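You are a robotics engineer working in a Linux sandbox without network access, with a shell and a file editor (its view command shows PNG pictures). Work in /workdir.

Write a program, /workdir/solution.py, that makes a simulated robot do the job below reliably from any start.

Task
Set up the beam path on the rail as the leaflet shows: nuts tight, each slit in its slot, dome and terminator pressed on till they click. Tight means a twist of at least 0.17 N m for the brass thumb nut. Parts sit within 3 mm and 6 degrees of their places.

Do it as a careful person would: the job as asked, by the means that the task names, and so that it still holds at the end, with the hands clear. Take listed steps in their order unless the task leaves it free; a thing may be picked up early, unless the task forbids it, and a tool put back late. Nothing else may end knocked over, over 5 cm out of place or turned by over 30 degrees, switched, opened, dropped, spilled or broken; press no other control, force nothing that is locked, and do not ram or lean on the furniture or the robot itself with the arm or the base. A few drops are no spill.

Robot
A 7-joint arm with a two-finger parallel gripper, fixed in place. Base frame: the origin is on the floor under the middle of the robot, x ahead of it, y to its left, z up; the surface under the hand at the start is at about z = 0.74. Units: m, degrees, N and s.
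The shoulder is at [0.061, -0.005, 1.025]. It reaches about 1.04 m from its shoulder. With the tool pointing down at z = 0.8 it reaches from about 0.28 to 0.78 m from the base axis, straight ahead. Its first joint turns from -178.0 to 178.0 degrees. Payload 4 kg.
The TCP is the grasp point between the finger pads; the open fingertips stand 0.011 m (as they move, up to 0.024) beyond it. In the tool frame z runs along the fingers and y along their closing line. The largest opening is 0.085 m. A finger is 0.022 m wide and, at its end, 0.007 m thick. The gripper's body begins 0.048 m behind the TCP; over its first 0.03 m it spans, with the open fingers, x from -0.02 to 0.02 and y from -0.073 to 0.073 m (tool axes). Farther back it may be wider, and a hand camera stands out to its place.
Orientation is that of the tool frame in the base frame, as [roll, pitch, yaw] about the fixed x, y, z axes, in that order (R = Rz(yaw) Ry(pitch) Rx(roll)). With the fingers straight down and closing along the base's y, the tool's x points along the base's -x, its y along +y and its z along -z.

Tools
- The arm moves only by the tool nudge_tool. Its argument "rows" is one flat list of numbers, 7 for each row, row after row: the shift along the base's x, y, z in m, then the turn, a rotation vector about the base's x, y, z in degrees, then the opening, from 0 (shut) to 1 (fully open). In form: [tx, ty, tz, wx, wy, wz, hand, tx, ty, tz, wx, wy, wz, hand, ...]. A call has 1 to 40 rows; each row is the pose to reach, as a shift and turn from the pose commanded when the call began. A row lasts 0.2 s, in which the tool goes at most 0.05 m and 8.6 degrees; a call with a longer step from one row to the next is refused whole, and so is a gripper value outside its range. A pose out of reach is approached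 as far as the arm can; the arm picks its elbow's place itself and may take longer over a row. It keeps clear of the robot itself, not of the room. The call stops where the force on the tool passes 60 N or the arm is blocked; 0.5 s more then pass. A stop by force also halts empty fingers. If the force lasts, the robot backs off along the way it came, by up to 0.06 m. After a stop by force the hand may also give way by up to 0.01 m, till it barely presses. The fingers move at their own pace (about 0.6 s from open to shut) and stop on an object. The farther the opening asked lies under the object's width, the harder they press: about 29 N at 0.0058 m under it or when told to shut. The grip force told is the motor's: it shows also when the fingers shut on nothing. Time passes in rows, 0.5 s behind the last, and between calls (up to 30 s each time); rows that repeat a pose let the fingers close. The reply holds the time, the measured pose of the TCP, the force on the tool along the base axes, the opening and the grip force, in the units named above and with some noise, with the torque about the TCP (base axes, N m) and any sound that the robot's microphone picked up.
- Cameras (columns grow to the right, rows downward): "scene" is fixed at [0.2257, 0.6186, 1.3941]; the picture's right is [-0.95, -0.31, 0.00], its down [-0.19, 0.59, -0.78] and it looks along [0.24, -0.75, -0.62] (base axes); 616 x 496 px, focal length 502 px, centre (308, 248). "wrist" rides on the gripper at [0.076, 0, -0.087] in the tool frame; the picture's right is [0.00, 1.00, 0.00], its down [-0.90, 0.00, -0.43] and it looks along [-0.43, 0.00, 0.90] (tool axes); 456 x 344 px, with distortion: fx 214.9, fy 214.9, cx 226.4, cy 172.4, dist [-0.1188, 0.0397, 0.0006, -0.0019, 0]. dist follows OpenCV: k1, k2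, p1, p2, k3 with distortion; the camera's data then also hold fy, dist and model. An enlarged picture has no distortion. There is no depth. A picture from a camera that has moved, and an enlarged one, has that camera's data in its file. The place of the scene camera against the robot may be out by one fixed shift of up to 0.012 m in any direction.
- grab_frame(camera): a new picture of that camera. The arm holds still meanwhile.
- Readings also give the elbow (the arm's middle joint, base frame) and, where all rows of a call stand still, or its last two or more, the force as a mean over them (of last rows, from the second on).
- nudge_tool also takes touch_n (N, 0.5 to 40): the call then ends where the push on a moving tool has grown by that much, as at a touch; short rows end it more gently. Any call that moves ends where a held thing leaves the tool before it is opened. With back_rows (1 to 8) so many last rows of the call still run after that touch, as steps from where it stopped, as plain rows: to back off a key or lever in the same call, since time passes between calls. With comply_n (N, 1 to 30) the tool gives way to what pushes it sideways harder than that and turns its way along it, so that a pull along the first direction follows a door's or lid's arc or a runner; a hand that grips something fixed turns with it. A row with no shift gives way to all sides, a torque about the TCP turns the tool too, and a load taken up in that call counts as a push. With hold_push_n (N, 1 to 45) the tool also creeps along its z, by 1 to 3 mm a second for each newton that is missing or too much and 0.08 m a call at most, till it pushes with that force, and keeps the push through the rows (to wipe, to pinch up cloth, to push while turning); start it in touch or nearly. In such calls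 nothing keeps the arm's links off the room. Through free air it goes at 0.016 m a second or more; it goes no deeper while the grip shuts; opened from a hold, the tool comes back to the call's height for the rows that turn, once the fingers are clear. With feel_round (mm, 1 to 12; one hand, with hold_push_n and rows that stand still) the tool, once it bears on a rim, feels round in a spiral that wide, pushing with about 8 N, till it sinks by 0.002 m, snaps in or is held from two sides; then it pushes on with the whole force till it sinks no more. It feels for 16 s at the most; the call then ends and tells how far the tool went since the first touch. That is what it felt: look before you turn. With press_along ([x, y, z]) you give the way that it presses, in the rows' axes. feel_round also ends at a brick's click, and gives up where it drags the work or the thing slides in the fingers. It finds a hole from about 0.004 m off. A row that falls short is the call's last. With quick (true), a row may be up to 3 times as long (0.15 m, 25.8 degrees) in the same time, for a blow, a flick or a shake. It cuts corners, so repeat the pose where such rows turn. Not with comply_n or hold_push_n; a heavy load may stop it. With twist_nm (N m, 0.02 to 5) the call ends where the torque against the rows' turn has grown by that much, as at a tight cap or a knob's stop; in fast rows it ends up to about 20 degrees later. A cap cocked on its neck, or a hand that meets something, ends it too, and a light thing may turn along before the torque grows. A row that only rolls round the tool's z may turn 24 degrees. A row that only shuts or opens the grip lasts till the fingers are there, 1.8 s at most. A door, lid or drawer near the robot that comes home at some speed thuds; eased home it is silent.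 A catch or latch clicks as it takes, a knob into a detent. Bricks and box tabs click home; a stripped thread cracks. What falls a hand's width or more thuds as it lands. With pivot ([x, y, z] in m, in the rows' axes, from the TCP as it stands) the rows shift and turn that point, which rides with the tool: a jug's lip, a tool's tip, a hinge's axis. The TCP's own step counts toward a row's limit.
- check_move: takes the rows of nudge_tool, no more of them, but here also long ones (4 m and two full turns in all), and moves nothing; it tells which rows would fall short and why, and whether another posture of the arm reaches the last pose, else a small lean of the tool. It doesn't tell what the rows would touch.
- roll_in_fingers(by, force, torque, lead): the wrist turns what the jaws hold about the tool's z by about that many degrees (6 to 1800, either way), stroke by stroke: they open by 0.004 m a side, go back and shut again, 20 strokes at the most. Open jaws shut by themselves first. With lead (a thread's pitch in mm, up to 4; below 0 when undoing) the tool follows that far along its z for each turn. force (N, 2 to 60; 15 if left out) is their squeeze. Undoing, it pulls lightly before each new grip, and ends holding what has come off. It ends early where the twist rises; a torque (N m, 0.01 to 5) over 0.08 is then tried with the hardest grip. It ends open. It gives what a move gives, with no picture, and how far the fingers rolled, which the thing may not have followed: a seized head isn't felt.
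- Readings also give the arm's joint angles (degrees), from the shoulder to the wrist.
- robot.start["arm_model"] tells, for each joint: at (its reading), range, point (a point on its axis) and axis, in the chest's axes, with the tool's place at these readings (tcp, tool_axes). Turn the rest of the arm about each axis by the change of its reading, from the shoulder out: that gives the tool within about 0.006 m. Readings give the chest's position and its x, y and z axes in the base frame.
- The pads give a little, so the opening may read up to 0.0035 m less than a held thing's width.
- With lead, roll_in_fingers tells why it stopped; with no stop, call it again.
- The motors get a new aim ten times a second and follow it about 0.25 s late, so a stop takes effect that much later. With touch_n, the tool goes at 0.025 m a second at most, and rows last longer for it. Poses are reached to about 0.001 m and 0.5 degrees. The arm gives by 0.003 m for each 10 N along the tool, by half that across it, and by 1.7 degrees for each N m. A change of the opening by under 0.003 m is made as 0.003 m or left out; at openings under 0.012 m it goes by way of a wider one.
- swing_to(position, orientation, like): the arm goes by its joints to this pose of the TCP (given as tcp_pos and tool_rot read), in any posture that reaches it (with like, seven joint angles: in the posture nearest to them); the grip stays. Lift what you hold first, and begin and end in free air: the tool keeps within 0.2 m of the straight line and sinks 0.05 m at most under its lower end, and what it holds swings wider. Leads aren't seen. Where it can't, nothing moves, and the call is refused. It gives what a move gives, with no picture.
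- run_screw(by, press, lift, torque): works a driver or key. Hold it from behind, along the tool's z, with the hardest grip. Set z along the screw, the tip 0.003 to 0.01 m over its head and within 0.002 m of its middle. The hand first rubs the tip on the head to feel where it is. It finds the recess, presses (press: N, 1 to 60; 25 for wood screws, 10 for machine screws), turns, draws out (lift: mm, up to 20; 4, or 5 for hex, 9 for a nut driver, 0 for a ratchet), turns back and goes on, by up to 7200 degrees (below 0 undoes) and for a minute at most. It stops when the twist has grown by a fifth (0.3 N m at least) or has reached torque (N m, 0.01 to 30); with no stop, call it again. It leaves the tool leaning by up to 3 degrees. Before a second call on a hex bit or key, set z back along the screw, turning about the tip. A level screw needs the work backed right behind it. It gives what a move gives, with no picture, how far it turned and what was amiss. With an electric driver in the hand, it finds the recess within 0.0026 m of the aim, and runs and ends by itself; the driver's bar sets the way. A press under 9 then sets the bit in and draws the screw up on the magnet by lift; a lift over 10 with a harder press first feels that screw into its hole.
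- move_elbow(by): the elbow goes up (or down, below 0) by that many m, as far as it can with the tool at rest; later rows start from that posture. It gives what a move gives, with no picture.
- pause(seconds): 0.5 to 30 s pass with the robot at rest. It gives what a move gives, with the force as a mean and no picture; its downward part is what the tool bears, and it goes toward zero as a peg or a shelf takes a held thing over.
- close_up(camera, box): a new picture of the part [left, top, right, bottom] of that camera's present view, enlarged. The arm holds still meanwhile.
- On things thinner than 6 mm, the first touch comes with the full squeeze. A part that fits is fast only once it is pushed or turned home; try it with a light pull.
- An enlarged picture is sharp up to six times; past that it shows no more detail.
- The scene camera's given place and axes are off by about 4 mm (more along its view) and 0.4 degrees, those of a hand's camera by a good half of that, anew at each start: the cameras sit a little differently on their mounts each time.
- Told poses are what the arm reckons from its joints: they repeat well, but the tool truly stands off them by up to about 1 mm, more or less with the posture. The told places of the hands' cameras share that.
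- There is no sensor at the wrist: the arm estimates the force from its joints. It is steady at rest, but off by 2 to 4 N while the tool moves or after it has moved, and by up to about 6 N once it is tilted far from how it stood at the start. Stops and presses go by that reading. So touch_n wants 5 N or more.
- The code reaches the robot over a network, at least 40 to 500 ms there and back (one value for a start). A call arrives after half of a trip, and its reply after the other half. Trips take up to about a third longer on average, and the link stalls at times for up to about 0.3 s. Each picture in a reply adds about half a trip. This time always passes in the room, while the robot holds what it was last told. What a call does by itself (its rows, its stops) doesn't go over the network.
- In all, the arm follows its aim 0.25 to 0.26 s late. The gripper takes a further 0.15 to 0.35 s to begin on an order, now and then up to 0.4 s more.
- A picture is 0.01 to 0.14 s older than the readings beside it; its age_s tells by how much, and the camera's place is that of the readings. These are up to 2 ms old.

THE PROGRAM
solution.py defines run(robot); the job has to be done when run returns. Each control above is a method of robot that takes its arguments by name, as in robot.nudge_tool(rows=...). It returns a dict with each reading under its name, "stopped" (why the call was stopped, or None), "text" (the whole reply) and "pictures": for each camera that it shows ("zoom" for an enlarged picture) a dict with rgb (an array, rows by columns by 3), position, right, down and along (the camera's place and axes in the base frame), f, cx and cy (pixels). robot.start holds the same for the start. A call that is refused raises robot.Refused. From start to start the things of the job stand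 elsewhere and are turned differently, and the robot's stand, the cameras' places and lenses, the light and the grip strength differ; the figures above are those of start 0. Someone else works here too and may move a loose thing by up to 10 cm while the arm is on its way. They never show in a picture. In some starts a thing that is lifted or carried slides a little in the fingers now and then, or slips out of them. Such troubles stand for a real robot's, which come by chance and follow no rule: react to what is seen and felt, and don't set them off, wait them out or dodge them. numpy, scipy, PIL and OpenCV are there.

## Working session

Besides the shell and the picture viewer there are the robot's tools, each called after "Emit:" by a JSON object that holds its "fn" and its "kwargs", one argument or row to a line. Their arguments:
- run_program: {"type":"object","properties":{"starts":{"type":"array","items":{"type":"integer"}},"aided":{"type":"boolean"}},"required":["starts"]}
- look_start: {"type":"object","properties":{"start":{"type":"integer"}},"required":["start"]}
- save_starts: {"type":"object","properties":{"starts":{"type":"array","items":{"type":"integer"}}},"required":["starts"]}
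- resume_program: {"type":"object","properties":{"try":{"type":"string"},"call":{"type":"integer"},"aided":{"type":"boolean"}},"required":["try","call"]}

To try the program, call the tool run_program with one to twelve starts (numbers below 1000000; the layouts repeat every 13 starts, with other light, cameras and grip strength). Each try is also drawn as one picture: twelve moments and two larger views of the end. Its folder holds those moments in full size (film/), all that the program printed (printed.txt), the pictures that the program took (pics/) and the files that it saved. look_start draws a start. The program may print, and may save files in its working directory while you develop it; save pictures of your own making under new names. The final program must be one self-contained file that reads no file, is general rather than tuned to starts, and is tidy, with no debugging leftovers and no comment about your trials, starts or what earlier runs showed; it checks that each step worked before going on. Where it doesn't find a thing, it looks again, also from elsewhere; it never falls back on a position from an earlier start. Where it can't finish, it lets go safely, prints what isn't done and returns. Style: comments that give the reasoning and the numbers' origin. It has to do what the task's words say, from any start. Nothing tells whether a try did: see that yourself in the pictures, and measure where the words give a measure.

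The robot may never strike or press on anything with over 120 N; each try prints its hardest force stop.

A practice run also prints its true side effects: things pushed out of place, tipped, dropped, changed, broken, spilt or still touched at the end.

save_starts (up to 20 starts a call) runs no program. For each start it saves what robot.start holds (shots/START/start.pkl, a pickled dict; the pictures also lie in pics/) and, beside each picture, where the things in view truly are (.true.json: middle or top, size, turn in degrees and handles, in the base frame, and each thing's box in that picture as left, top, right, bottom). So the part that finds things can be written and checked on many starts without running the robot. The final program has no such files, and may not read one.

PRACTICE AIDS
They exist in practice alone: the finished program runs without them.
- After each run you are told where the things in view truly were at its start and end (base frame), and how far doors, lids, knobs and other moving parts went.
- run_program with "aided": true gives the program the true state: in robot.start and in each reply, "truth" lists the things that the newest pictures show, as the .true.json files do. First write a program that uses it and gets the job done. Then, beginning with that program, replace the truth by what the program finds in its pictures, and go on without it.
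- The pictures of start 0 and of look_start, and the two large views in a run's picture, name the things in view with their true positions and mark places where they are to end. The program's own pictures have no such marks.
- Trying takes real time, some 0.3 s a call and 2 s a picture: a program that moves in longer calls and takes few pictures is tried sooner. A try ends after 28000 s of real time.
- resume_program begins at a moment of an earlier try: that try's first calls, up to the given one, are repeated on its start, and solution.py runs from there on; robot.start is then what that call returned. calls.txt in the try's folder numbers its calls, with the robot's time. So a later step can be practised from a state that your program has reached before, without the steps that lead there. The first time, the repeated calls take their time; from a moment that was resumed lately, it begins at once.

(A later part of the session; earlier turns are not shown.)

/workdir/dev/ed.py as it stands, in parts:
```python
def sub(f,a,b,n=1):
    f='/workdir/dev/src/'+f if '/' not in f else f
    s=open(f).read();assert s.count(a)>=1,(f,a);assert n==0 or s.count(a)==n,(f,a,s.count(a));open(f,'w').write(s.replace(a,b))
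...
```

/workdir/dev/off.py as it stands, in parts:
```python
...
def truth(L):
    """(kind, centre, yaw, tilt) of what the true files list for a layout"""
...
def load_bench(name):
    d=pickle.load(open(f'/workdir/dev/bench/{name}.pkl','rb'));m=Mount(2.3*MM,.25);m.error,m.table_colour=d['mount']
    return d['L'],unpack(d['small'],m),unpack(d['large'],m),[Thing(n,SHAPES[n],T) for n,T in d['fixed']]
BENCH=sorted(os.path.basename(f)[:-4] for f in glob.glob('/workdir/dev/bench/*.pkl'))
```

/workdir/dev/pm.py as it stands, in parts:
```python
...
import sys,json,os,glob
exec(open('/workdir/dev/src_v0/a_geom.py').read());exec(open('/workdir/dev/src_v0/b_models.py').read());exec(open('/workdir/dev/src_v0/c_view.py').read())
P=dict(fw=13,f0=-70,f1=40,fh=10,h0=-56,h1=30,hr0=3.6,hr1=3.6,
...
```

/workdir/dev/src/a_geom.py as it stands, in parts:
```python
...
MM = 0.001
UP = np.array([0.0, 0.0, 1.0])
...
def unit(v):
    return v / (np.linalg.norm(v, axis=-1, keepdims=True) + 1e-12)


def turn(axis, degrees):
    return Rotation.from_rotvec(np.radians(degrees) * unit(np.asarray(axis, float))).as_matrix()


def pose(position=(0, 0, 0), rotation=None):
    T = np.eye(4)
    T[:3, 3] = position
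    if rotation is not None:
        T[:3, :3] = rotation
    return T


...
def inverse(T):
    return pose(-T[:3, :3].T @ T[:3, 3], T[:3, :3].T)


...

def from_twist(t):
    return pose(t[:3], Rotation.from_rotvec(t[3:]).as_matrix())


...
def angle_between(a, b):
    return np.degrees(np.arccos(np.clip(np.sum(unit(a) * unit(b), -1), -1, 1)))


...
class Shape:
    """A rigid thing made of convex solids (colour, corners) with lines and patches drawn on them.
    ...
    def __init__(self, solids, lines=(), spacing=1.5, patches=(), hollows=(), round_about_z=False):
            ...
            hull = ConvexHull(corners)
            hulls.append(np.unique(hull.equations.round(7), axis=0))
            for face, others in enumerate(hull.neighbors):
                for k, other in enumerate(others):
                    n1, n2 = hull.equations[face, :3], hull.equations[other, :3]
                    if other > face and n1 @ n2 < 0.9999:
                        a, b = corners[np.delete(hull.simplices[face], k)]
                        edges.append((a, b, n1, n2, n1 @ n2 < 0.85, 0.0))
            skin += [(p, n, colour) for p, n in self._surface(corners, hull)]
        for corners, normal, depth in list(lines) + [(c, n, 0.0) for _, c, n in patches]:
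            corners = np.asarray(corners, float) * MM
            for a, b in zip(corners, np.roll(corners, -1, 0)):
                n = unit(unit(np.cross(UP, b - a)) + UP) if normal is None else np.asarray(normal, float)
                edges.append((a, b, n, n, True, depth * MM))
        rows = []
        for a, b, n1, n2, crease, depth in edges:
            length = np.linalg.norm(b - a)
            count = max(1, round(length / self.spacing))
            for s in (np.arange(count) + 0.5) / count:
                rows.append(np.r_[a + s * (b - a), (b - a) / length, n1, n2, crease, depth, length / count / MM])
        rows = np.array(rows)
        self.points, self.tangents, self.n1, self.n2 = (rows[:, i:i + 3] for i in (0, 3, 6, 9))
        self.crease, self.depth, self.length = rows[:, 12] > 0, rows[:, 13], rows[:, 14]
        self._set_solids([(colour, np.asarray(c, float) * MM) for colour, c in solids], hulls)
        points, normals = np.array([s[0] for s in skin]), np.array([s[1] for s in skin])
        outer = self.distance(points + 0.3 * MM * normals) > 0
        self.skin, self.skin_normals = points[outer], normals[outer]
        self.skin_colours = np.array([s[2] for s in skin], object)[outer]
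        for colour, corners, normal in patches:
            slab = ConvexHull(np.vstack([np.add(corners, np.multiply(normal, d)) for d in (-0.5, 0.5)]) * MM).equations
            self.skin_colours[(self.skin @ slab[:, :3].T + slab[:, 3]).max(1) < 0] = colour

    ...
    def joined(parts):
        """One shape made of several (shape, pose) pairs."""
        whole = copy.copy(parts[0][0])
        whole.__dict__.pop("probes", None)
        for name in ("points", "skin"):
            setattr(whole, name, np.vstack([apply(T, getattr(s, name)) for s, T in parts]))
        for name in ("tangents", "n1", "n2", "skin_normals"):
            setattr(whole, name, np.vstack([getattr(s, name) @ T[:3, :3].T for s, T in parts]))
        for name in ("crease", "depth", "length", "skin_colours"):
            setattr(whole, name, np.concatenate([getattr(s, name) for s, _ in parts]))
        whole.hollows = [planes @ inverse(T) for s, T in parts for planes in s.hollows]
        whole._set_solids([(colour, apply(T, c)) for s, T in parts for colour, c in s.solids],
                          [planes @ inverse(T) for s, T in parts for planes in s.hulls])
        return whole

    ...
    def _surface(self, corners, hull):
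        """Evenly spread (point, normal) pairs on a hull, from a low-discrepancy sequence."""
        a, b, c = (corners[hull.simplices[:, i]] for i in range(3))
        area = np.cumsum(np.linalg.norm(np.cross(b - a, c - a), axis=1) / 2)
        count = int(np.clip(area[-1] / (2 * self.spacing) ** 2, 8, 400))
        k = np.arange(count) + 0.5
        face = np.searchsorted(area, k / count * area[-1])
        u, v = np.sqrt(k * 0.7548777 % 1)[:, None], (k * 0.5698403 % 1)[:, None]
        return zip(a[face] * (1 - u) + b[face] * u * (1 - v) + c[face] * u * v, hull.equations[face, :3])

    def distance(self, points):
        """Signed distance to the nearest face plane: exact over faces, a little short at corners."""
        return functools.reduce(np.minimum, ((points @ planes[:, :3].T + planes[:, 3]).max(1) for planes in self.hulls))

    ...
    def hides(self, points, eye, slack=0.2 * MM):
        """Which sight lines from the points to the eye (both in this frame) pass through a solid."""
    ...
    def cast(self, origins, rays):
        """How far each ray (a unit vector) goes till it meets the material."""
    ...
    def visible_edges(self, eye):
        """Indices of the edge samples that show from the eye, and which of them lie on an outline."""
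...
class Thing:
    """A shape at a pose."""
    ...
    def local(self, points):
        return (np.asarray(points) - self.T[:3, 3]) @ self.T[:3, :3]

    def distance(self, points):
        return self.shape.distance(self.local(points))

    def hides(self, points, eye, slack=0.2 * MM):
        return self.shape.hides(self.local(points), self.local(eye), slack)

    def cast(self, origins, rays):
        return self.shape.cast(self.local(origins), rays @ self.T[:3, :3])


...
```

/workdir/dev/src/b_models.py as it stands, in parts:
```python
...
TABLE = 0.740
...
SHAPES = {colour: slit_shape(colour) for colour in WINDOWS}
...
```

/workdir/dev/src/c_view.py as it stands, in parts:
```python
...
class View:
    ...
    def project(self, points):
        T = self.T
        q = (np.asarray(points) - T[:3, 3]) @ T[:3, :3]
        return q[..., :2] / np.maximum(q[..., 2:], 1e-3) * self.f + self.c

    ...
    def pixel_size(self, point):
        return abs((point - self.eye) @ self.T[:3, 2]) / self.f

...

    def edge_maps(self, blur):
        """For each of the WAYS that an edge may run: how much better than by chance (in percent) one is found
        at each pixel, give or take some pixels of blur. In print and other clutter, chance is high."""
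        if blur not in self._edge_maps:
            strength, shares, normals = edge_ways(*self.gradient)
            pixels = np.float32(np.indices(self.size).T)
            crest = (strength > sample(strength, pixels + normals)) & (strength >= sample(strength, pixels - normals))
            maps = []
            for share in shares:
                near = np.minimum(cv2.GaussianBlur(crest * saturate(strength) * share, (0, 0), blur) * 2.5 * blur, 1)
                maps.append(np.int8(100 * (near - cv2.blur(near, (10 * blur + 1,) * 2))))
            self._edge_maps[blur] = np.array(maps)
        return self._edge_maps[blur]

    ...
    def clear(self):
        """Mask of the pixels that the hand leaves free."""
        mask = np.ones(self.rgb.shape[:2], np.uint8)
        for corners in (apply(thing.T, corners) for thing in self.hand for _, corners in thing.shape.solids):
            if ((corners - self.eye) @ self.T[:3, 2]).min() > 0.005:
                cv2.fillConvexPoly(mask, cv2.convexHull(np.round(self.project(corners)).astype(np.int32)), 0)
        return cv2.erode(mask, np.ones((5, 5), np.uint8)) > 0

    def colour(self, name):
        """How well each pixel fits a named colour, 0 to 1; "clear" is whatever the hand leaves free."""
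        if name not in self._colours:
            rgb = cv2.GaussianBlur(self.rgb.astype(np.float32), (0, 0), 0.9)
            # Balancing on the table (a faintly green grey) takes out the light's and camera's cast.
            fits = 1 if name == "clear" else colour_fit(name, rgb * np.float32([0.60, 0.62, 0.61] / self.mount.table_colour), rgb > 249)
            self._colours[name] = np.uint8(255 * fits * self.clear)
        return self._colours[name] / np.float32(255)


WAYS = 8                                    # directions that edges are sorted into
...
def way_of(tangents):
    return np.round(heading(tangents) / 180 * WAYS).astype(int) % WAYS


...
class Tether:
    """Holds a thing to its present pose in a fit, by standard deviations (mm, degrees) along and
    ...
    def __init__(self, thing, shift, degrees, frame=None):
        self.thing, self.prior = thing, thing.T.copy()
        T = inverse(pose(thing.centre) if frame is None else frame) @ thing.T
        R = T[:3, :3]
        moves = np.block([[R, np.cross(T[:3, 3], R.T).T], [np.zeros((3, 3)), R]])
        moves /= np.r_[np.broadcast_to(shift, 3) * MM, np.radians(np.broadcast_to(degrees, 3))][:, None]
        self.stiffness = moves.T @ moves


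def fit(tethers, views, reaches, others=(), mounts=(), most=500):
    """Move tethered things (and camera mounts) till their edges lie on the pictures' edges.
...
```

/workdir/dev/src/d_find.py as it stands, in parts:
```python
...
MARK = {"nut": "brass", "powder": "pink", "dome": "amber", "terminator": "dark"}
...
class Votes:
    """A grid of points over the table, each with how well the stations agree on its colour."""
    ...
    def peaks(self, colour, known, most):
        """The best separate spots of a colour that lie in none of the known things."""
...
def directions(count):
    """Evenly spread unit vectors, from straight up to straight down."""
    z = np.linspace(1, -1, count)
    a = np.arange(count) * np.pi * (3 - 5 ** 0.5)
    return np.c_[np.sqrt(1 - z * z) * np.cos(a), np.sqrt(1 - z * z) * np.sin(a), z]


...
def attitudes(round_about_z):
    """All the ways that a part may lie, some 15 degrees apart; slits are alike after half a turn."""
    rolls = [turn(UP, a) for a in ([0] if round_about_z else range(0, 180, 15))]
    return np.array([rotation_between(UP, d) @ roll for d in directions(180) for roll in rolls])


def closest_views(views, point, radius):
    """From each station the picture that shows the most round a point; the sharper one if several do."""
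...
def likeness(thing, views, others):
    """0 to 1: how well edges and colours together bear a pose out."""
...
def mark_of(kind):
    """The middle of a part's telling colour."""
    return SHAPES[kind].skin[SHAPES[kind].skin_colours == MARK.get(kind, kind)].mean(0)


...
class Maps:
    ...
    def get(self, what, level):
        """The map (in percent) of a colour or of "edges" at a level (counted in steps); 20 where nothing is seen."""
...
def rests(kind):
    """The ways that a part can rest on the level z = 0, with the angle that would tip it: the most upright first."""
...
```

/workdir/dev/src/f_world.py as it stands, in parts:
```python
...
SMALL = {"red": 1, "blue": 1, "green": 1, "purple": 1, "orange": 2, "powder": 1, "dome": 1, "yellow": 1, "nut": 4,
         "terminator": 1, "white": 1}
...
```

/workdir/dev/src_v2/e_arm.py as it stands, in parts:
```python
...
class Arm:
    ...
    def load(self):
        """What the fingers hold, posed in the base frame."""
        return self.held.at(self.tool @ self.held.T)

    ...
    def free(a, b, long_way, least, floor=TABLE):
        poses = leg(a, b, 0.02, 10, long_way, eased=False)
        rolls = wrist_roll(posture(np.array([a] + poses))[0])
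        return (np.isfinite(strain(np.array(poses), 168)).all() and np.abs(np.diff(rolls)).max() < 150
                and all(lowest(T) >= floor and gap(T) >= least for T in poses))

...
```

```bash
cd /workdir && sed -n 261,455p dev/src/h_job.py; cat dev/off.py; cat dev/dev.py; cat dev/full.py dev/quick.py dev/ed.py
```

```text
        def reach(way):
            """How far the hand may roll: next to the detector its knuckles leave some 55 degrees in all."""
            for angle in range(5, 80, 5):
                tool = seated @ flat_pose(0, 0, 0, way * angle)
                if min(room.gap(hand_at(tool, w), MM) for w in (NUT_WIDTH, opening)) < MM or np.isinf(strain(tool, 160)):
                    return way * (angle - 5)
            return way * 75

        def rolled(first, last):
            """Rows of at most 24 degrees from one angle to another, both included, as deep as the nut has got."""
            tool = shifted(start, -min(turned / 360 * NUT_PITCH * MM, height) * UP)
            return [tool @ flat_pose(0, 0, 0, a) for a in np.linspace(first, last, math.ceil(abs(last - first) / 23.5) + 1)]

        def strokes(first, count):
            """Turn the nut on, open, go back and shut again."""
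            forth, back = rolled(first, high), rolled(high, low)
            arm.follow((forth + back[:1] + back + back[-1:]) * count, ([0] * (len(forth) + 1) + [opening] * len(back) + [0]) * count)
            log("  turned", turned, "width", arm.opening, "force", arm.force, arm.stopped)  # dev
            if arm.stopped or abs(arm.opening - NUT_WIDTH) > 2:
                self.bench.forget(nut)
                self.back_out(opening, "the nut did not take the thread")
            return count * max(high - first - 2, 0)         # the pads lose 2 degrees in taking up the load

        low, high = reach(-1), reach(1)
        log("  sector", low, high, "height", mm(height))  # dev
        if high - low < 20:
            raise Trouble("there is no room to turn the nut")
        nut, turned, tight = self.release(), 0, False
        to_go = min(NUT_DEGREES, height / (NUT_PITCH * MM) * 360)
        turned += strokes(0, 1)
        while not tight and turned < to_go + 900:
            turned += strokes(low, int(np.clip(math.ceil((to_go - turned) / (high - low)), 1, 2 if high - low > 70 else 4)))
            if turned >= to_go:
                # The twist reading wanders as the wrist turns, so only a stop that comes at once counts.
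                reply = arm.call("roll_in_fingers", by=20, lead=NUT_PITCH, torque=NUT_TORQUE)
                log("  roll", turned, arm.text.split("]]")[-1].replace("\n", " ; "), heading((inverse(start) @ arm.tool)[:3, 0]))  # dev
                arm.aim, arm.asked = arm.tool, arm.opening
                tight = "torque" in (arm.stopped or "") and reply.get("fingers rolled", 0) < 9
                if not tight:
                    arm.move(leg(arm.aim, rolled(low, low)[0], 0.01, 8, eased=False))
                    arm.fingers(0)
        arm.withdraw(0.05 * UP)
        return nut, tight

    def press_held(self, seat):
        """Press the held part on till it clicks, with no more than the pads can pass on (some 28 N)."""
        for newtons in (16, 24):
            if "snap" not in self.arm.heard:
                self.arm.feel(shifted(self.arm.aim, -0.02 * UP), newtons, 1 * MM)
                log("  pressed", newtons, self.arm.heard, mm((self.arm.load.T - self.seat_pose(seat))[:3, 3]))  # dev
        return "snap" in self.arm.heard

    def press_on_top(self, part):
        """Press a part home with the shut fingertips, as hard as the stiffest push fits need (45 N)."""
        arm, room = self.arm, self.bench.room(part)
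        top = part.centre + (part.shape.high - part.shape.centre)[2] * UP
        tools = np.array([pose(top + fingertip(0) * MM * UP, leaning((0, 0, 0), yaw)) for yaw in range(0, 360, 15)])
        best = cheapest(lambda tool: (0 if room.gap(hand_at(tool, 0), 0.005) >= 0.005 else np.inf, None), tools, strain(tools))
        if best is None:
            raise Trouble(f"the top of the {part.name} part is out of reach")
        arm.travel(backed(tools[best[1]], 0.03), self.bench.room(), 0)
        if not arm.feel(backed(tools[best[1]], -0.008), 6):
            arm.withdraw(0.05 * UP)
            self.bench.forget(part)
            raise Trouble(f"the {part.name} part was not felt")
        for newtons in (30, 45):
            if "snap" not in arm.heard:
                arm.follow([arm.aim] * 12, hold_push_n=newtons)
                log("  pressed on top", newtons, arm.force, arm.heard, arm.stopped)  # dev
        arm.withdraw(0.06 * UP)

    # -- the steps

    def check(self, seat, part):
        """Look whether a part that was let go sits in its seat; if one picture leaves a doubt, from all sides."""
        bench = self.bench
        part.T = self.nearest_pose(seat, part.T)
        view = self.eyes.close(part.centre, 2.4 * part.shape.radius + 0.06)
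        bench.refit_rail([view])
        part.T = goal = self.nearest_pose(seat, part.T)
        if not (bench.confirm(part, [view], (0.7, 0.7, 1.5)) and self.sits(seat, part, -0.6 * MM)):
            part.T = goal
            bench.inspect(part, anew=False)

    def adopt(self, seat):
        """Count the part that sits in a seat as mounted, if it is as fast as it has to be."""
        part = self.resting_in(seat)
        if part and self.sits(seat, part) and (seat.fast or seat.kind not in ("nut",) + CLICKING):
            self.bench.loose.remove(part)
            self.bench.mounted.append(part)
            seat.part = part

    def work_on(self, seat):
        """One go at a seat: it gets the part in, or fastens it, or moves something aside, or finds the part."""
        arm, bench = self.arm, self.bench
        if arm.held:
            self.park()
        if self.rail_lost:
            bench.find_rail()
            self.rail_lost = False
        parts = [t for t in bench.loose if t.name == seat.kind]
        if not parts:
            return bench.hunt(seat.kind)
        part, arm.heard = self.resting_in(seat), ""
        if part is None:
            thing, plan, direct = self.choose(seat)
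            self.take(thing, plan)
            if not direct:
                return self.park()
            opening, seat.fast = self.insert(seat), False
            if seat.kind in CLICKING:
                seat.fast = self.press_held(seat)
            if seat.kind != "nut":
                part = self.let_go(opening)
        elif seat.kind == "nut":
            plan = plan_taking(part, self.seat_pose(seat) @ symmetries("nut"), Surroundings(bench, part), (0,), straight=True)
            if plan is None:
                raise Trouble("the nut on its stud can't be reached")
            self.grasp(part, plan)
        else:
            self.press_on_top(part)
            seat.fast = True
        if seat.kind == "nut":
            part, seat.fast = self.screw_down(seat)
        self.check(seat, part)

    def fill(self, seat):
        for _ in range(14):
            self.adopt(seat)
            if seat.part:
                return
            save_state(self, seat.kind) if not self.arm.held else None  # dev
            try:
                self.work_on(seat)
            except Trouble as trouble:
                print(f"Trying again: {trouble}.")
                log("TROUBLE", trouble)  # dev
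                if isinstance(trouble, Slipped):
                    self.bench.forget(trouble.load)
        self.adopt(seat)
        if seat.part is None:
            raise Stuck(f"{seat} could not be mounted")

    def review(self):
        """Look the whole rail over. What later work has put out of its seat counts as loose again."""
        bench = self.bench
        views = bench.scan(bench.rail.centre, 0.2, [apply(bench.rail.T, (x, -0.015, 0.04)) for x in (-0.14, -0.03, 0.08, 0.17)])
        bench.refit_rail(views)
        for seat in self.seats[len(STATIONS):]:         # the carriers are held by their nuts
            part = seat.part
            if not (bench.confirm(part, closest_views(views, part.centre, part.shape.radius)) and self.sits(seat, part)):
                log("REVIEW doubts", seat)  # dev
                bench.mounted.remove(part)
                bench.loose.append(part)
                seat.part = None
                bench.inspect(part, anew=False)
                self.adopt(seat)

    def do(self):
        for tries_left in (2, 1, 0):
            try:
                self.bench.survey()
                break
            except Trouble as trouble:
                if not tries_left:
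                    raise Stuck(trouble) from None
        for _ in range(3):
            for seat in self.seats:
                self.fill(seat)
            self.review()
            if all(seat.part for seat in self.seats):
                return

    def stand_clear(self):
        """Put down whatever is held, and lift the open hand away."""
        arm = self.arm
        if arm.held:
            self.park()
        arm.withdraw(max(TABLE + 0.22 - arm.tool[2, 3], 0.01) * UP)
        arm.fingers(WIDE_OPEN)


def run(robot):
    job = Job(robot)
    for stage in (job.do, job.stand_clear):
        try:
            stage()
        except (Trouble, Stuck) as reason:
            print(f"Stopped: {reason}.")
    for seat in job.seats:
        if seat.part is None:
            print(f"Not done: {seat}.")
    if all(seat.part for seat in job.seats):
        print("The beam path is set up.")
# offline helpers: exec the sources and dev hooks
import sys,glob,json,os,pickle,time
for _f in sorted(glob.glob('/workdir/dev/src/*.py'))+['/workdir/dev/dev.py']: exec(compile(open(_f).read(),_f,'exec'))
os.makedirs('/tmp/off',exist_ok=True);_LOG['dir']='/tmp/off'
def calls(run):
    out=[];f=open(glob.glob(f'/workdir/runs/{run}*')[0]+'/calls.pkl','rb')
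    while True:
        try: out.append(pickle.load(f))
        except EOFError: return out
class Replay:
    class Refused(Exception): pass
    class End(BaseException): pass
    def __init__(s,run,at=0):
        s.c=calls(run);s.start=s.c[0][2];s.k=at
    def __getattr__(s,name):
        def call(**a):
            s.k+=1
            if s.k>=len(s.c): raise s.End('end of record')
            n,b,r=s.c[s.k]
            if n!=name: raise s.End(f'call {s.k}: recorded {n}, asked {name}')
            if isinstance(r,str): raise s.Refused(r)
            _LOG['calls']+=1
            return r
        return call
def views_of(run,mount=None,kinds=('grab_frame','close_up')):
    rb=Replay(run);arm=Arm(rb);eyes=Eyes(arm);V=[]
    if mount: eyes.mount=mount
    for k,(n,a,r) in enumerate(rb.c[1:],1):
        if isinstance(r,str): continue
        if 'tcp_pos' in r: arm._read(r)
        if n in kinds:
            v=eyes._view(list(r['pictures'].values())[0]);v.k=k;v.tool=arm.tool;V.append(v)
    return V,eyes
NAMES={'orange foil':'orange','red div':'red','yellow beam':'yellow','blue guard':'blue','green rec':'green','white beta':'white','purple att':'purple','pink powder':'powder','brass thumb':'nut',
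       'silver slit':'silver','sample stage':'stage','teal slit':'teal','strip det':'detector','brass scatter':'screen','alignment rail':'rail'}
def truth(L):
    """(kind, centre, yaw, tilt) of what the true files list for a layout"""
    out=[]
    for f in sorted(glob.glob(f'/workdir/shots/{L%13}/pics/*true.json')+glob.glob(f'/workdir/shots/{L%13+13}/pics/*true.json')):
        d=json.load(open(f));d=d if isinstance(d,list) else d.get('things',d)
        for t in d:
            k=[v for n,v in NAMES.items() if t['name'].startswith(n)]
            if k and 'centre' in t and not any(o[0]==k[0] and np.linalg.norm(o[1]-t['centre'])<0.004 for o in out): out.append((k[0],np.array(t['centre']),t.get('yaw',0),t.get('tilt',0)))
    return out
def pack(views):
    ids=[id(v.shift) for v in views]
    return [dict(rgb=v.rgb,f=v.f,cx=v.c[0]+.5,cy=v.c[1]+.5,position=v.told[:3,3],right=v.told[:3,0],down=v.told[:3,1],along=v.told[:3,2],station=ids.index(id(v.shift)),shift=v.shift,hand=v.hand[0].T) for v in views]
def unpack(pics,mount):
    sh={};return [View(p,mount,[hand_at(p['hand'],85,True)],sh.setdefault(p['station'],p['shift'].copy())) for p in pics]
def load_bench(name):
    d=pickle.load(open(f'/workdir/dev/bench/{name}.pkl','rb'));m=Mount(2.3*MM,.25);m.error,m.table_colour=d['mount']
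    return d['L'],unpack(d['small'],m),unpack(d['large'],m),[Thing(n,SHAPES[n],T) for n,T in d['fixed']]
BENCH=sorted(os.path.basename(f)[:-4] for f in glob.glob('/workdir/dev/bench/*.pkl'))
# development hooks: logging, overlays, snapshots (never part of the final program)
import pickle as _pickle, time as _time, os as _os
np.set_printoptions(precision=3, suppress=True, linewidth=200)
_LOG = dict(calls=0, t0=_time.time(), clock=0.0, n=0, dir='.')
def log(*a):
    with open(_LOG['dir'] + '/log.txt', 'a') as f:
        print('[%d %.0fs]' % (_LOG['calls'], _time.time() - _LOG['t0']), *[('%.3g' % x if isinstance(x, float) else x) for x in a], file=f)
def mm(x): return np.round(np.asarray(x) / MM, 1)
def overlay(v, things, others=(), sc=1, label=''):
    im = cv2.resize(v.rgb[..., ::-1], None, fx=sc, fy=sc, interpolation=cv2.INTER_CUBIC)
    for t in things:
        for tr in traces_of(t, [v], list(others) + list(things), 1500):
            tr.measure(max(0.35 * MM, 0.7 * v.pixel_size(t.centre)))
            for q, f in zip(tr.pixels, tr.found): cv2.circle(im, tuple(np.round(((q + 0.5) * sc - 0.5) * 16).astype(int)), 12, (0, 255, 0) if f > 0.4 else (0, 0, 255), -1, cv2.LINE_AA, 4)
    cv2.putText(im, label, (3, 12), 0, 0.45, (0, 255, 255), 1); return im
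def snap(label, v, things, others=()):
    _LOG['n'] += 1
    cv2.imwrite(_LOG['dir'] + '/o%03d_%02d_%s.jpg' % (_LOG['calls'], _LOG['n'] % 100, label.split()[0]), overlay(v, things, others, label='%d %s' % (_LOG['calls'], label)), [1, 88])
def sheet(ims, cols, out='/workdir/pics/m.png'):
    h = max(i.shape[0] for i in ims); w = max(i.shape[1] for i in ims); M = np.zeros((-(-len(ims) // cols) * h, cols * w, 3), np.uint8)
    for k, i in enumerate(ims): M[k // cols * h:k // cols * h + i.shape[0], k % cols * w:k % cols * w + i.shape[1]] = i
    cv2.imwrite(out, M)
class Recorder:
    def __init__(s, robot):
        s.robot, s.start, s.Refused = robot, robot.start, robot.Refused
        s.f = open('calls.pkl', 'ab'); _pickle.dump(('start', {}, robot.start), s.f); s.f.flush()
    def __getattr__(s, name):
        def call(**a):
            try: r = getattr(s.robot, name)(**a)
            except s.Refused as e:
                log('REFUSED', name, e); _pickle.dump((name, a, str(e)), s.f); s.f.flush(); raise
            _LOG['calls'] += 1; _pickle.dump((name, a, r), s.f); s.f.flush()
            with open('calls.log', 'a') as f:
                print(_LOG['calls'], name, {k: (len(v) // 7 if k == 'rows' else np.round(v, 3).tolist() if not isinstance(v, str) else v) for k, v in a.items()}, '|', r.get('text', '').replace('\n', ' ; ') if name not in ('close_up', 'grab_frame') else '', file=f)
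            return r
        return call
def save_state(job, tag):
    b = job.bench; ts = lambda L: [(t.name, t.T, t.likeness) for t in L]
    _pickle.dump(dict(fixed=ts([b.rail, b.tray, b.mat]), furniture=ts(b.furniture), loose=ts(b.loose), mounted=ts(b.mounted), last=b.last_seen, bare=b.bare_table,
                      fast=[s.fast for s in job.seats], seats=[b.mounted.index(s.part) if s.part in b.mounted else None for s in job.seats], mount=(job.eyes.mount.error, job.eyes.mount.table_colour), lens=job.eyes.lens, in_tool=job.eyes.in_tool, asked=job.arm.asked, calls=_LOG['calls']),
                 open(_LOG['dir'] + '/state%03d.pkl' % _LOG['calls'], 'wb'))
    log('STATE', tag)
def load_state(robot, path):
    d = _pickle.load(open(path, 'rb'))
    def ts(L):
        out = [Thing(n, SHAPES[n], T) for n, T, _ in L]
        for t, x in zip(out, L): t.likeness = x[2]
        return out
    start = robot.start
    if 'tcp_pos' not in start:
        f = open(_os.path.dirname(path) + '/calls.pkl', 'rb'); R = []
        try:
            while True: R.append(_pickle.load(f)[2])
        except EOFError: pass
        R = [r for r in R if not isinstance(r, str)]; first = int(open(_os.path.dirname(path) + '/first.txt').read()) if _os.path.exists(_os.path.dirname(path) + '/first.txt') else 0
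        start = [r for r in R[:d['calls'] - first + 1] if 'tcp_pos' in r][-1]
    open(_LOG['dir'] + '/first.txt', 'w').write(str(d['calls']))
    robot.start = {**start, 'pictures': {'wrist': d['lens']}}
    job = Job(robot); b = job.bench
    b.rail, b.tray, b.mat = ts(d['fixed']); b.furniture, b.loose, b.mounted, b.last_seen, b.bare_table = ts(d['furniture']), ts(d['loose']), ts(d['mounted']), d['last'], d['bare']
    for s, k in zip(job.seats, d['seats']): s.part = None if k is None else b.mounted[k]
    for s, k in zip(job.seats, d.get('fast', [])): s.fast = k
    job.eyes.mount.error, job.eyes.mount.table_colour = d['mount']; job.eyes.in_tool = d['in_tool']; job.arm.asked = d['asked']; _LOG['calls'] = d['calls']
    return job
def keep(tag, view, tool, held, load, others, opening):
    with open(_LOG['dir'] + '/keep.pkl', 'ab') as f:
        _pickle.dump(dict(tag=tag, call=_LOG['calls'], name=held.name, tool=tool, start=held.T, fitted=inverse(tool) @ load.T, base=held.likeness, opening=opening, others=[(o.name, o.T) for o in others],
                          picture=dict(rgb=view.rgb, f=view.f, cx=view.c[0] + 0.5, cy=view.c[1] + 0.5, position=view.told[:3, 3], right=view.told[:3, 0], down=view.told[:3, 1], along=view.told[:3, 2]),
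                          mount=(view.mount.error, view.mount.table_colour)), f)
_run = run
def run(robot):
    try: _run(Recorder(robot))
    except Exception:
        import traceback; log('CRASH', traceback.format_exc()); raise
    log('END')
def _quick_screw(self, seat):
    arm = self.arm; start = arm.aim; nut = self.release()
    arm.follow([start @ flat_pose(0, 0, 0, 7)]); arm.fingers(32); arm.withdraw(0.05 * UP)
    seat.T = pose((0, STUD_Y * MM, (FOOT + 6.3) * MM))
    return nut, True
Job.screw_down = _quick_screw
def sub(f,a,b,n=1):
    f='/workdir/dev/src/'+f if '/' not in f else f
    s=open(f).read();assert s.count(a)>=1,(f,a);assert n==0 or s.count(a)==n,(f,a,s.count(a));open(f,'w').write(s.replace(a,b))
def between(f,a,b,new):
    """replace from the start of a up to (not including) b"""
    f='/workdir/dev/src/'+f if '/' not in f else f
    s=open(f).read();i=s.index(a);j=s.index(b,i+1) if b else len(s);open(f,'w').write(s[:i]+new+s[j:])
```

```bash
cd /workdir && cp -r dev/src dev/src_v3 && ls dev/bench && cat dev/t26.py | head -40; python3 -c "
import json;d=json.load(open('shots/3/pics/000_scene.true.json'));d=d if isinstance(d,list) else d.get('things',d)
for t in d[:16]: print({k:v for k,v in t.items() if k not in('box','handles')})"
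```

```text
L00_005_start0.pkl
L00_010_start0.pkl
L00_017_start39.pkl
L01_005_start1.pkl
L01_016_start27.pkl
L02_006_start2.pkl
L02_016_start28.pkl
L02_017_start41.pkl
L03_006_start3.pkl
L03_016_start29.pkl
L03_017_start42.pkl
L04_006_start4.pkl
L04_016_start30.pkl
L04_017_start43.pkl
L05_006_start5.pkl
L06_006_start6.pkl
L06_017_start45.pkl
L07_005_start7.pkl
L08_006_start8.pkl
L09_006_start9.pkl
L10_006_start10.pkl
L11_006_start11.pkl
L12_006_start12.pkl
exec(open('/workdir/dev/off.py').read())
S={}
for b in BENCH:
    L,V,_,fx=load_bench(b);gain=np.float32([.6,.62,.61]/V[0].mount.table_colour)
    th=[Thing(k,SHAPES[k],flat_pose(c[0],c[1],c[2]-.023,y)) for k,c,y,t in truth(L) if k in WINDOWS and t==0]
    th+=[Thing(n,SHAPES[n],T) for n,T,s in pickle.load(open(f'/workdir/dev/found{L}.pkl','rb')) if n not in WINDOWS and s>.45]
    for t in th:
        fit([Tether(t,1,1)],V,(1,.6),fx+th)
        col=MARK.get(t.name,t.name);sh=t.shape;i=np.flatnonzero(sh.skin_colours==col)
        for v in closest_views(V,t.centre,.03):
            P=apply(t.T,sh.skin[i]);N=sh.skin_normals[i]@t.T[:3,:3].T;px=v.project(P)
            ok=(N@unit(v.eye-t.centre)>.35)&v.inside(px)&~hidden_by([o for o in th+fx if o is not t]+v.hand,P,v.eye)&~t.hides(P+.3*MM*N,v.eye)
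            E=np.array([*v.project(apply(t.T,sh.points[sh.visible_edges(t.local(v.eye))[0]]))]);ok&=np.linalg.norm(px[:,None]-E,axis=-1).min(1)>2.8
            if ok.any():
                raw=sample(cv2.GaussianBlur(v.rgb.astype(np.float32),(0,0),.9),px[ok])
                S.setdefault(t.name,[]).append(np.c_[raw,np.tile(gain,(len(raw),1)),N[ok,2],np.full(len(raw),BENCH.index(b))])
pickle.dump({k:np.vstack(v) for k,v in S.items()},open('/workdir/dev/colours.pkl','wb'))
{'name': 'alignment rail', 'centre': [0.56, -0.165, 0.788], 'size': [0.435, 0.125, 0.097], 'yaw': -88.0, 'tilt': 0, 'foot_top_z': [0.74, 0.837]}
{'name': 'silver slit holder', 'centre': [0.445, 0.219, 0.772], 'size': [0.096, 0.11, 0.048], 'yaw': -93.0, 'tilt': 0, 'foot_top_z': [0.748, 0.796]}
{'name': 'sample stage', 'centre': [0.448, 0.116, 0.762], 'size': [0.047, 0.128, 0.029], 'yaw': -93.0, 'tilt': 0, 'foot_top_z': [0.748, 0.777]}
{'name': 'teal slit holder', 'centre': [0.595, 0.21, 0.772], 'size': [0.096, 0.11, 0.048], 'yaw': -93.0, 'tilt': 0, 'foot_top_z': [0.748, 0.796]}
{'name': 'strip detector', 'centre': [0.588, 0.106, 0.783], 'size': [0.046, 0.11, 0.07], 'yaw': -93.0, 'tilt': 0, 'foot_top_z': [0.748, 0.818]}
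{'name': 'brass scatter screen', 'centre': [0.534, 0.162, 0.774], 'size': [0.01, 0.067, 0.05], 'yaw': -93.0, 'tilt': 2, 'foot_top_z': [0.748, 0.8]}
{'name': 'orange foil cassette', 'centre': [0.533, -0.5, 0.774], 'size': [0.016, 0.03, 0.046], 'yaw': -90.0, 'tilt': 0, 'foot_top_z': [0.751, 0.797]}
{'name': 'red divergence slit', 'centre': [0.641, -0.467, 0.763], 'size': [0.009, 0.03, 0.046], 'yaw': -22.0, 'tilt': 0, 'foot_top_z': [0.74, 0.786]}
{'name': 'yellow beam mask', 'centre': [0.326, -0.503, 0.763], 'size': [0.009, 0.03, 0.046], 'yaw': -170.0, 'tilt': 0, 'foot_top_z': [0.74, 0.786]}
{'name': 'blue guard slit', 'centre': [0.625, -0.519, 0.763], 'size': [0.009, 0.03, 0.046], 'yaw': -164.0, 'tilt': 0, 'foot_top_z': [0.74, 0.786]}
{'name': 'green receiving slit', 'centre': [0.37, -0.407, 0.763], 'size': [0.009, 0.03, 0.046], 'yaw': -71.0, 'tilt': 0, 'foot_top_z': [0.74, 0.786]}
{'name': 'white beta filter', 'centre': [0.526, -0.401, 0.758], 'size': [0.009, 0.03, 0.046], 'yaw': 92.0, 'tilt': 69, 'foot_top_z': [0.745, 0.771]}
{'name': 'purple attenuator', 'centre': [0.477, -0.54, 0.774], 'size': [0.009, 0.03, 0.046], 'yaw': -90.0, 'tilt': 0, 'foot_top_z': [0.751, 0.797]}
{'name': 'orange foil cassette', 'centre': [0.588, -0.507, 0.763], 'size': [0.016, 0.03, 0.046], 'yaw': -102.0, 'tilt': 0, 'foot_top_z': [0.74, 0.786]}
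{'name': 'pink powder mount', 'centre': [0.45, -0.363, 0.747], 'size': [0.036, 0.035, 0.014], 'yaw': -122.0, 'tilt': 0, 'foot_top_z': [0.74, 0.754]}
{'name': 'brass thumb nut', 'centre': [0.371, -0.445, 0.755], 'size': [0.025, 0.025, 0.015], 'yaw': 90.0, 'tilt': 0, 'foot_top_z': [0.748, 0.763]}
```

View /workdir/start0/pics/000_scene.png

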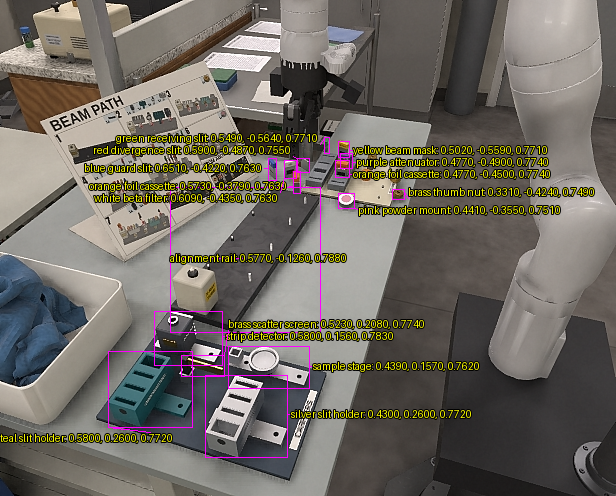

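```bash
cd /workdir && cat > /tmp/e1.py <<'EOF'
exec(open('/workdir/dev/ed.py').read())
sub('a_geom.py','''def from_twist(t):
    return pose(t[:3], Rotation.from_rotvec(t[3:]).as_matrix())
''','''def poses_of(positions, rotations):
    T = np.zeros(np.shape(rotations)[:-2] + (4, 4))
    T[..., :3, :3], T[..., :3, 3], T[..., 3, 3] = rotations, positions, 1
    return T


def from_twist(t):
    return poses_of(t[..., :3], Rotation.from_rotvec(t[..., 3:]).as_matrix())
''')
sub('a_geom.py','''            skin += [(p, n, colour) for p, n in self._surface(corners, hull)]''','''            skin += [(*spot, colour) for spot in self._surface(corners, hull)]''')
sub('a_geom.py','''        points, normals = np.array([s[0] for s in skin]), np.array([s[1] for s in skin])
        outer = self.distance(points + 0.3 * MM * normals) > 0
        self.skin, self.skin_normals = points[outer], normals[outer]
        self.skin_colours = np.array([s[2] for s in skin], object)[outer]
''','''        points, normals, areas, colours = (np.array(column) for column in zip(*skin))
        outer = self.distance(points + 0.3 * MM * normals) > 0
        self.skin, self.skin_normals, self.skin_areas = points[outer], normals[outer], areas[outer]
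        self.skin_colours = colours[outer].astype(object)
''')
sub('a_geom.py','''("crease", "depth", "length", "skin_colours")''','''("crease", "depth", "length", "skin_areas", "skin_colours")''')
sub('a_geom.py','''        """Evenly spread (point, normal) pairs on a hull, from a low-discrepancy sequence."""''','''        """Evenly spread samples (point, normal, mm²) of a hull, from a low-discrepancy sequence."""''')
sub('a_geom.py','''        return zip(a[face] * (1 - u) + b[face] * u * (1 - v) + c[face] * u * v, hull.equations[face, :3])''',
'''        points = a[face] * (1 - u) + b[face] * u * (1 - v) + c[face] * u * v
        return zip(points, hull.equations[face, :3], itertools.repeat(area[-1] / count / MM ** 2))''')
sub('c_view.py','''        self.stiffness = moves.T @ moves
''','''        self.stiffness, self.scatter = moves.T @ moves, np.linalg.inv(moves)
''')
sub('c_view.py','''    def edge_maps(self, blur):
        """For each of the WAYS that an edge may run: how much better than by chance (in percent) one is found
        at each pixel, give or take some pixels of blur. In print and other clutter, chance is high."""
        if blur not in self._edge_maps:
''','''    def edge_maps(self, blur):
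        """For each of the WAYS that an edge may run: how much better than by chance (in percent) one is found
        at each pixel, give or take some pixels of blur. In print and other clutter, chance is high."""
        blur = 2 ** int(np.clip(round(math.log2(blur)), 0, 4))
        if blur not in self._edge_maps:
''')
sub('c_view.py','''    def colour(self, name):
        """How well each pixel fits a named colour, 0 to 1; "clear" is whatever the hand leaves free."""
''','''    def colour(self, name):
        return self.colour_map(name) / np.float32(255)

    def colour_map(self, name):
        """How well each pixel fits a named colour, 0 to 255; "clear" is whatever the hand leaves free."""
''')
sub('c_view.py','''        return self._colours[name] / np.float32(255)''','''        return self._colours[name]''')
EOF
python3 /tmp/e1.py
cat > dev/j1.py <<'EOF'
P=dict(bias=.15,cw=.3,sunk=25,float=6,rest=15,n=24,climbers=20,stages=((1,1.6),(1,1.6),(.7,1.6),(.7,.8),(.5,.8),(.5,.8),(.35,.8),(.3,.5),(.2,.5)),final=4,dens=1)
def drawn(weights, count):
    """Indices of so many samples, drawn evenly by their weights, and the weight that each stands for."""
    total = np.cumsum(weights)
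    return np.searchsorted(total, (np.arange(count) + 0.5) / count * total[-1]), total[-1] / count


ASPECTS = directions(300)


@functools.cache
def aspects(shape):
    """For each of the ASPECTS, what shows from there: edge samples and their length (mm), surface samples and their area."""
    rows = []
    for way in ASPECTS:
        eye = shape.centre + 0.25 * way
        edges, _ = shape.visible_edges(eye)
        across = np.cross(shape.tangents[edges], way)
        length, across = shape.length[edges] * np.linalg.norm(across, axis=1) + 1e-6, unit(across)
        # Edges that fall together in the picture share the credit for the one line that shows there.
        s, t = ((shape.points[edges] @ axes.T - np.sum(shape.points[edges] * axes, 1)) / MM for axes in (across, np.cross(across, way)))
        crowd = np.sum(np.exp(-s * s / 1.5) * np.maximum(1 - np.abs(t) / length, 0) * (across @ across.T) ** 8, 1)
        some_edges, length = drawn(length / crowd**P['dens'], 72)
        some_skin, area = drawn(np.maximum(shape.skin_normals @ way, 0) * shape.skin_areas * ~shape.hides(shape.skin, eye), 48)
        rows.append((edges[some_edges], length, some_skin, area))
    return [np.array(column) for column in zip(*rows)]


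class Sight:
    """One view's say on many poses of a shape round a spot, with the known things in the way."""

    def __init__(self, shape, view, spot, others):
        self.shape, self.view, self.scale = shape, view, view.pixel_size(spot)
        self.colours, self.colour_of = np.unique(shape.skin_colours, return_inverse=True)
        self.colour_maps = np.array([view.colour_map(colour) for colour in self.colours])
        low, high = (np.clip(view.project(spot) + side * 1.8 * shape.radius / self.scale, 0, view.size).astype(int) for side in (-1, 1))
        step = math.ceil(MM / self.scale)
        pixels = np.stack(np.meshgrid(*(np.arange(a, b, step) + (step - 1) / 2 for a, b in zip(low, high))), -1)
        rays = view.rays(pixels.reshape(-1, 2))
        depth = np.min([np.full(len(rays), 9.0)] + [other.cast(view.eye, rays) for other in others], 0) * (rays @ view.T[:3, 2])
        depth = depth.reshape(pixels.shape[:2]).repeat(step, 0).repeat(step, 1)[:high[1] - low[1], :high[0] - low[0]]
        self.depth = np.full(view.clear.shape, 9.0, np.float32)
        self.depth[low[1]:high[1], low[0]:high[0]] = depth + 2 * MM
        self.depth *= cv2.erode(np.uint8(view.clear), np.ones((5, 5), np.uint8), borderValue=0)

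    def _pixels(self, q):
        xy = np.clip(q[..., :2] / q[..., 2:] * self.view.f + self.view.c + 0.5, 0, self.view.size - 1).astype(int)
        return xy[..., 1], xy[..., 0], q[..., 2] < self.depth[xy[..., 1], xy[..., 0]]

    def merit(self, poses, blur):
        shape, T = self.shape, inverse(self.view.T) @ poses
        R, p = T[:, :3, :3].transpose(0, 2, 1), T[:, None, :3, 3]
        nearest = np.argmin(((shape.centre @ R + p[:, 0])[:, None] @ T[:, :3, :3])[:, 0] @ ASPECTS.T, 1)
        edges, length, skin, area = (column[nearest] for column in aspects(shape))
        q, tangents = shape.points[edges] @ R + p, shape.tangents[edges] @ R
        rows, columns, shown = self._pixels(q)
        ways = way_of(tangents[..., :2] - q[..., :2] * tangents[..., 2:] / q[..., 2:])
        found = self.view.edge_maps(blur * MM / self.scale)[ways, rows, columns] / 100
        merit = length * np.sum(shown * (found - P['bias']), 1)
        rows, columns, shown = self._pixels(shape.skin[skin] @ R + p)
        fits = self.colour_maps[self.colour_of[skin], rows, columns] / 255 - 0.5
        fits = np.where((self.colours == "grey")[self.colour_of[skin]], 0.5 * (fits - 0.5), fits)     # grey is everywhere
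        return merit + P['cw'] * area * np.sum(shown * fits, 1)


@functools.cache
def feelers(shape):
    """Some well-spread points of a shape, its farthest corners among them."""
    points = np.vstack([shape.corners, shape.skin])
    chosen, away = [], np.linalg.norm(points - shape.centre, axis=1)
    hull=np.unique(np.argmax(shape.corners@directions(60).T,0))
    for _ in range(48):
        bonus=np.zeros(len(points));bonus[:len(shape.corners)]=1.0
        chosen.append(points[(away*(1+bonus)).argmax()])
        away = np.minimum(away, np.linalg.norm(points - chosen[-1], axis=1))
    return np.array(chosen)


def clearance(shape, poses, others):
    """How far (m) each pose stays off the table and other things; below 0, how deep it lies in them."""
    points = feelers(shape) @ poses[:, :3, :3].transpose(0, 2, 1) + poses[:, None, :3, 3]
    least = points[..., 2].ravel() - TABLE
    for other in others:
        least = np.minimum(least, other.shape.gaps(other.local(points.reshape(-1, 3)), 5 * MM))
    return least.reshape(len(poses), -1).min(1)


def _gaps(self, points, most):
    """The distances (up to most) of points from the material; below 0 inside it."""
    gaps = np.full(len(points), most)
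    for (low, high), planes in zip(self.boxes, self.hulls):
        near = np.flatnonzero(((points > low - most) & (points < high + most)).all(1))
        gaps[near] = np.minimum(gaps[near], (planes[:, :3] @ points[near].T + planes[:, 3:]).max(0))
    near = np.flatnonzero(gaps < 0)
    for planes in self.hollows:
        gaps[near] = np.maximum(gaps[near], -(planes[:, :3] @ points[near].T + planes[:, 3:]).max(0))
    return gaps
Shape.gaps=_gaps

def climb(merit, poses, scatter, stages):
    rng, rows = np.random.default_rng(0), np.arange(len(poses))
    for size, blur in stages:
        steps = size * rng.normal(size=(len(poses), P['n'], 6)) @ scatter.T
        steps[:, 0] = 0
        tried = (poses[:, None] @ from_twist(steps.reshape(-1, 6)).reshape(len(poses), -1, 4, 4))
        scores = merit(tried.reshape(-1, 4, 4), blur).reshape(len(poses), -1)
        poses, scores = tried[rows, scores.argmax(1)], scores.max(1)
    return poses, scores


def best_pose2(kind, spot, views, others):
    shape, mark, views = SHAPES[kind], mark_of(kind), closest_views(views, spot, 0.03)
    others = [o for o in others if o.distance(spot[None])[0] < 0.08]
    sights = [Sight(shape, view, spot, others) for view in views]
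    ups = np.array([rest[2, :3] for rest, _ in rests(kind)])

    def merit(poses, blur, physics=1):
        m=sum(sight.merit(poses, blur) for sight in sights)/max(len(sights),1)*3
        if not physics: return m
        gap = clearance(shape, poses, others) / MM
        up = poses[:, 2, :3]
        up = np.c_[np.hypot(up[:, 0], up[:, 1]), up[:, 2]] if shape.round else np.c_[np.abs(up[:, :2]), up[:, 2]]
        U = np.c_[np.hypot(ups[:, 0], ups[:, 1]), ups[:, 2]] if shape.round else np.c_[np.abs(ups[:, :2]), ups[:, 2]]
        off = np.degrees(np.arccos(np.minimum((up @ U.T).max(1), 1)))
        return m - P['sunk']/blur*.5 * np.maximum(-gap - 0.7, 0) - P['float'] * np.clip(gap - 1, 0, 4) + P['rest'] / (1 + (off / 4) ** 2)

    def distinct(poses, scores, most, degrees):
        kept = []
        for k in np.argsort(-scores):
            same = poses[kept, :3, 2] @ poses[k, :3, 2] > math.cos(math.radians(degrees))
            if not shape.round:
                same &= np.abs(poses[kept, :3, 0] @ poses[k, :3, 0]) > math.cos(math.radians(degrees))
            if not same.any():
                kept.append(k)
                if len(kept) == most:
                    break
        return poses[kept]

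    R = np.concatenate([attitudes(shape.round), [turn(UP, yaw) @ rest[:3, :3] for rest, _ in rests(kind) for yaw in range(0, 360, 10)]])
    poses = poses_of(spot - R @ mark, R)
    poses = distinct(poses, merit(poses, 2.5), P['climbers'], 20)
    scatter = Tether(Thing(kind, shape, np.eye(4)), 1.5, 6, pose(mark)).scatter
    poses, scores = climb(merit, poses, scatter, P['stages'])
    found = [Thing(kind, shape, T) for T in distinct(poses, scores, P['final'], 10)]
    for thing in found:
        fit([Tether(thing, 1, 4)], views, (0.8, 0.5), others, most=200)
    scores = merit(np.array([t.T for t in found]), 0.5)
    thing = found[scores.argmax()]
    fit([Tether(thing, 1, 4)], views, (0.6, 0.4), others)
    thing.likeness, thing.merit = likeness(thing, views, others), np.sort(scores)[::-1]
    return thing
EOF
cat > dev/t30.py <<'EOF'
# pose finder against the truth, given a spot near the true cap
exec(open('/workdir/dev/off.py').read());exec(open('/workdir/dev/j1.py').read())
def pose_error(t,c,yaw,tilt):
    d=np.linalg.norm(t.centre-c)/MM;dt=abs(angle_between(t.T[:3,2],UP)-tilt)
    return d,dt
which=sys.argv[1];part=int(sys.argv[2]);
for a in sys.argv[3:]: k,v=a.split('=');P[k]=eval(v)
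out=[]
for b in BENCH[part::2]:
    L,V,_,fx=load_bench(b);fx=fx[:3];c0=fx[1].centre
    low,high=np.r_[c0[:2]-.27,TABLE+.003],np.r_[c0[:2]+.27,TABLE+.11]
    cache=f'/tmp/off/spots_{b}.pkl'
    if not os.path.exists(cache):
        votes=Votes(V,low,high);pickle.dump({k:votes.peaks(MARK.get(k,k),fx,8) for k in SMALL},open(cache,'wb'))
    S=pickle.load(open(cache,'rb'))
    for k,c,yaw,tilt in truth(L):
        if k not in SMALL: continue
        sp=sorted(S[k],key=lambda s:abs(np.linalg.norm(s-c)-np.linalg.norm(mark_of(k)-SHAPES[k].centre)))
        if not sp or np.linalg.norm(sp[0]-c)>.026: print(b,k,'NO SPOT');continue
        t0=time.time();t=(best_pose2 if which=='new' else best_pose)(k,sp[0],V,fx);d,dt=pose_error(t,c,yaw,tilt)
        out.append((b,k,d,dt,t.likeness,time.time()-t0,t.T))
        if d>2.2 or dt>5: print(b,k,'d %.1f dtilt %.0f (tilt %d) like %.2f'%(d,dt,tilt,t.likeness),np.round(getattr(t,'merit',0)),flush=True)
print(which,len(out),'bad',sum(o[2]>2.2 or o[3]>5 for o in out),'time',np.mean([o[5] for o in out]),'median d',np.median([o[2] for o in out]))
pickle.dump(out,open(f'/tmp/off/res_{which}{part}.pkl','wb'))
EOF
export OMP_NUM_THREADS=1 OPENBLAS_NUM_THREADS=1; (python3 dev/t30.py new 0 > /tmp/o0.txt 2>&1 & python3 dev/t30.py new 1 > /tmp/o1.txt 2>&1; wait); cat /tmp/o0.txt /tmp/o1.txt
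```

```text
L01_016_start27 orange d 11.0 dtilt 58 (tilt 0) like 0.14 [ 40.  -0. -11. -32.]
L02_016_start28 orange d 29.3 dtilt 117 (tilt 0) like 0.24 [85. 61. 51. 34.]
L04_016_start30 powder d 3.9 dtilt 3 (tilt 0) like 0.27 [ 60. -21. -21. -28.]
L06_017_start45 white d 28.1 dtilt 95 (tilt 0) like 0.12 [-69. -71. -78. -99.]
L08_006_start8 yellow d 27.9 dtilt 131 (tilt 0) like 0.10 [-24. -32. -51. -57.]
L08_006_start8 green d 30.7 dtilt 7 (tilt 85) like 0.18 [ -6.  -8. -35. -47.]
L12_006_start12 red d 35.9 dtilt 7 (tilt 85) like 0.09 [-41. -43. -44. -76.]
L12_006_start12 blue d 26.9 dtilt 94 (tilt 0) like 0.06 [-41. -47. -55. -56.]
new 120 bad 8 time 0.5354076941808065 median d 1.074192931608923
L01_005_start1 orange d 34.3 dtilt 88 (tilt 0) like 0.45 [203. 153. 150. 111.]
L02_017_start41 orange d 9.1 dtilt 1 (tilt 0) like 0.04 [75. 41. 37. 25.]
L03_016_start29 red d 26.8 dtilt 73 (tilt 0) like 0.25 [54. 32. 14.  1.]
L04_006_start4 red d 4.6 dtilt 2 (tilt 0) like 0.44 [90. 83. 79. 79.]
L04_017_start43 powder d 5.3 dtilt 2 (tilt 0) like 0.32 [91. 58. 33. 24.]
L06_006_start6 green d 25.1 dtilt 90 (tilt 0) like 0.09 [ -81.  -90. -109. -124.]
L07_005_start7 orange d 33.2 dtilt 100 (tilt 0) like 0.15 [108.  88.  88.  82.]
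new 110 bad 7 time 0.5449134718288074 median d 0.8241619472524713
```

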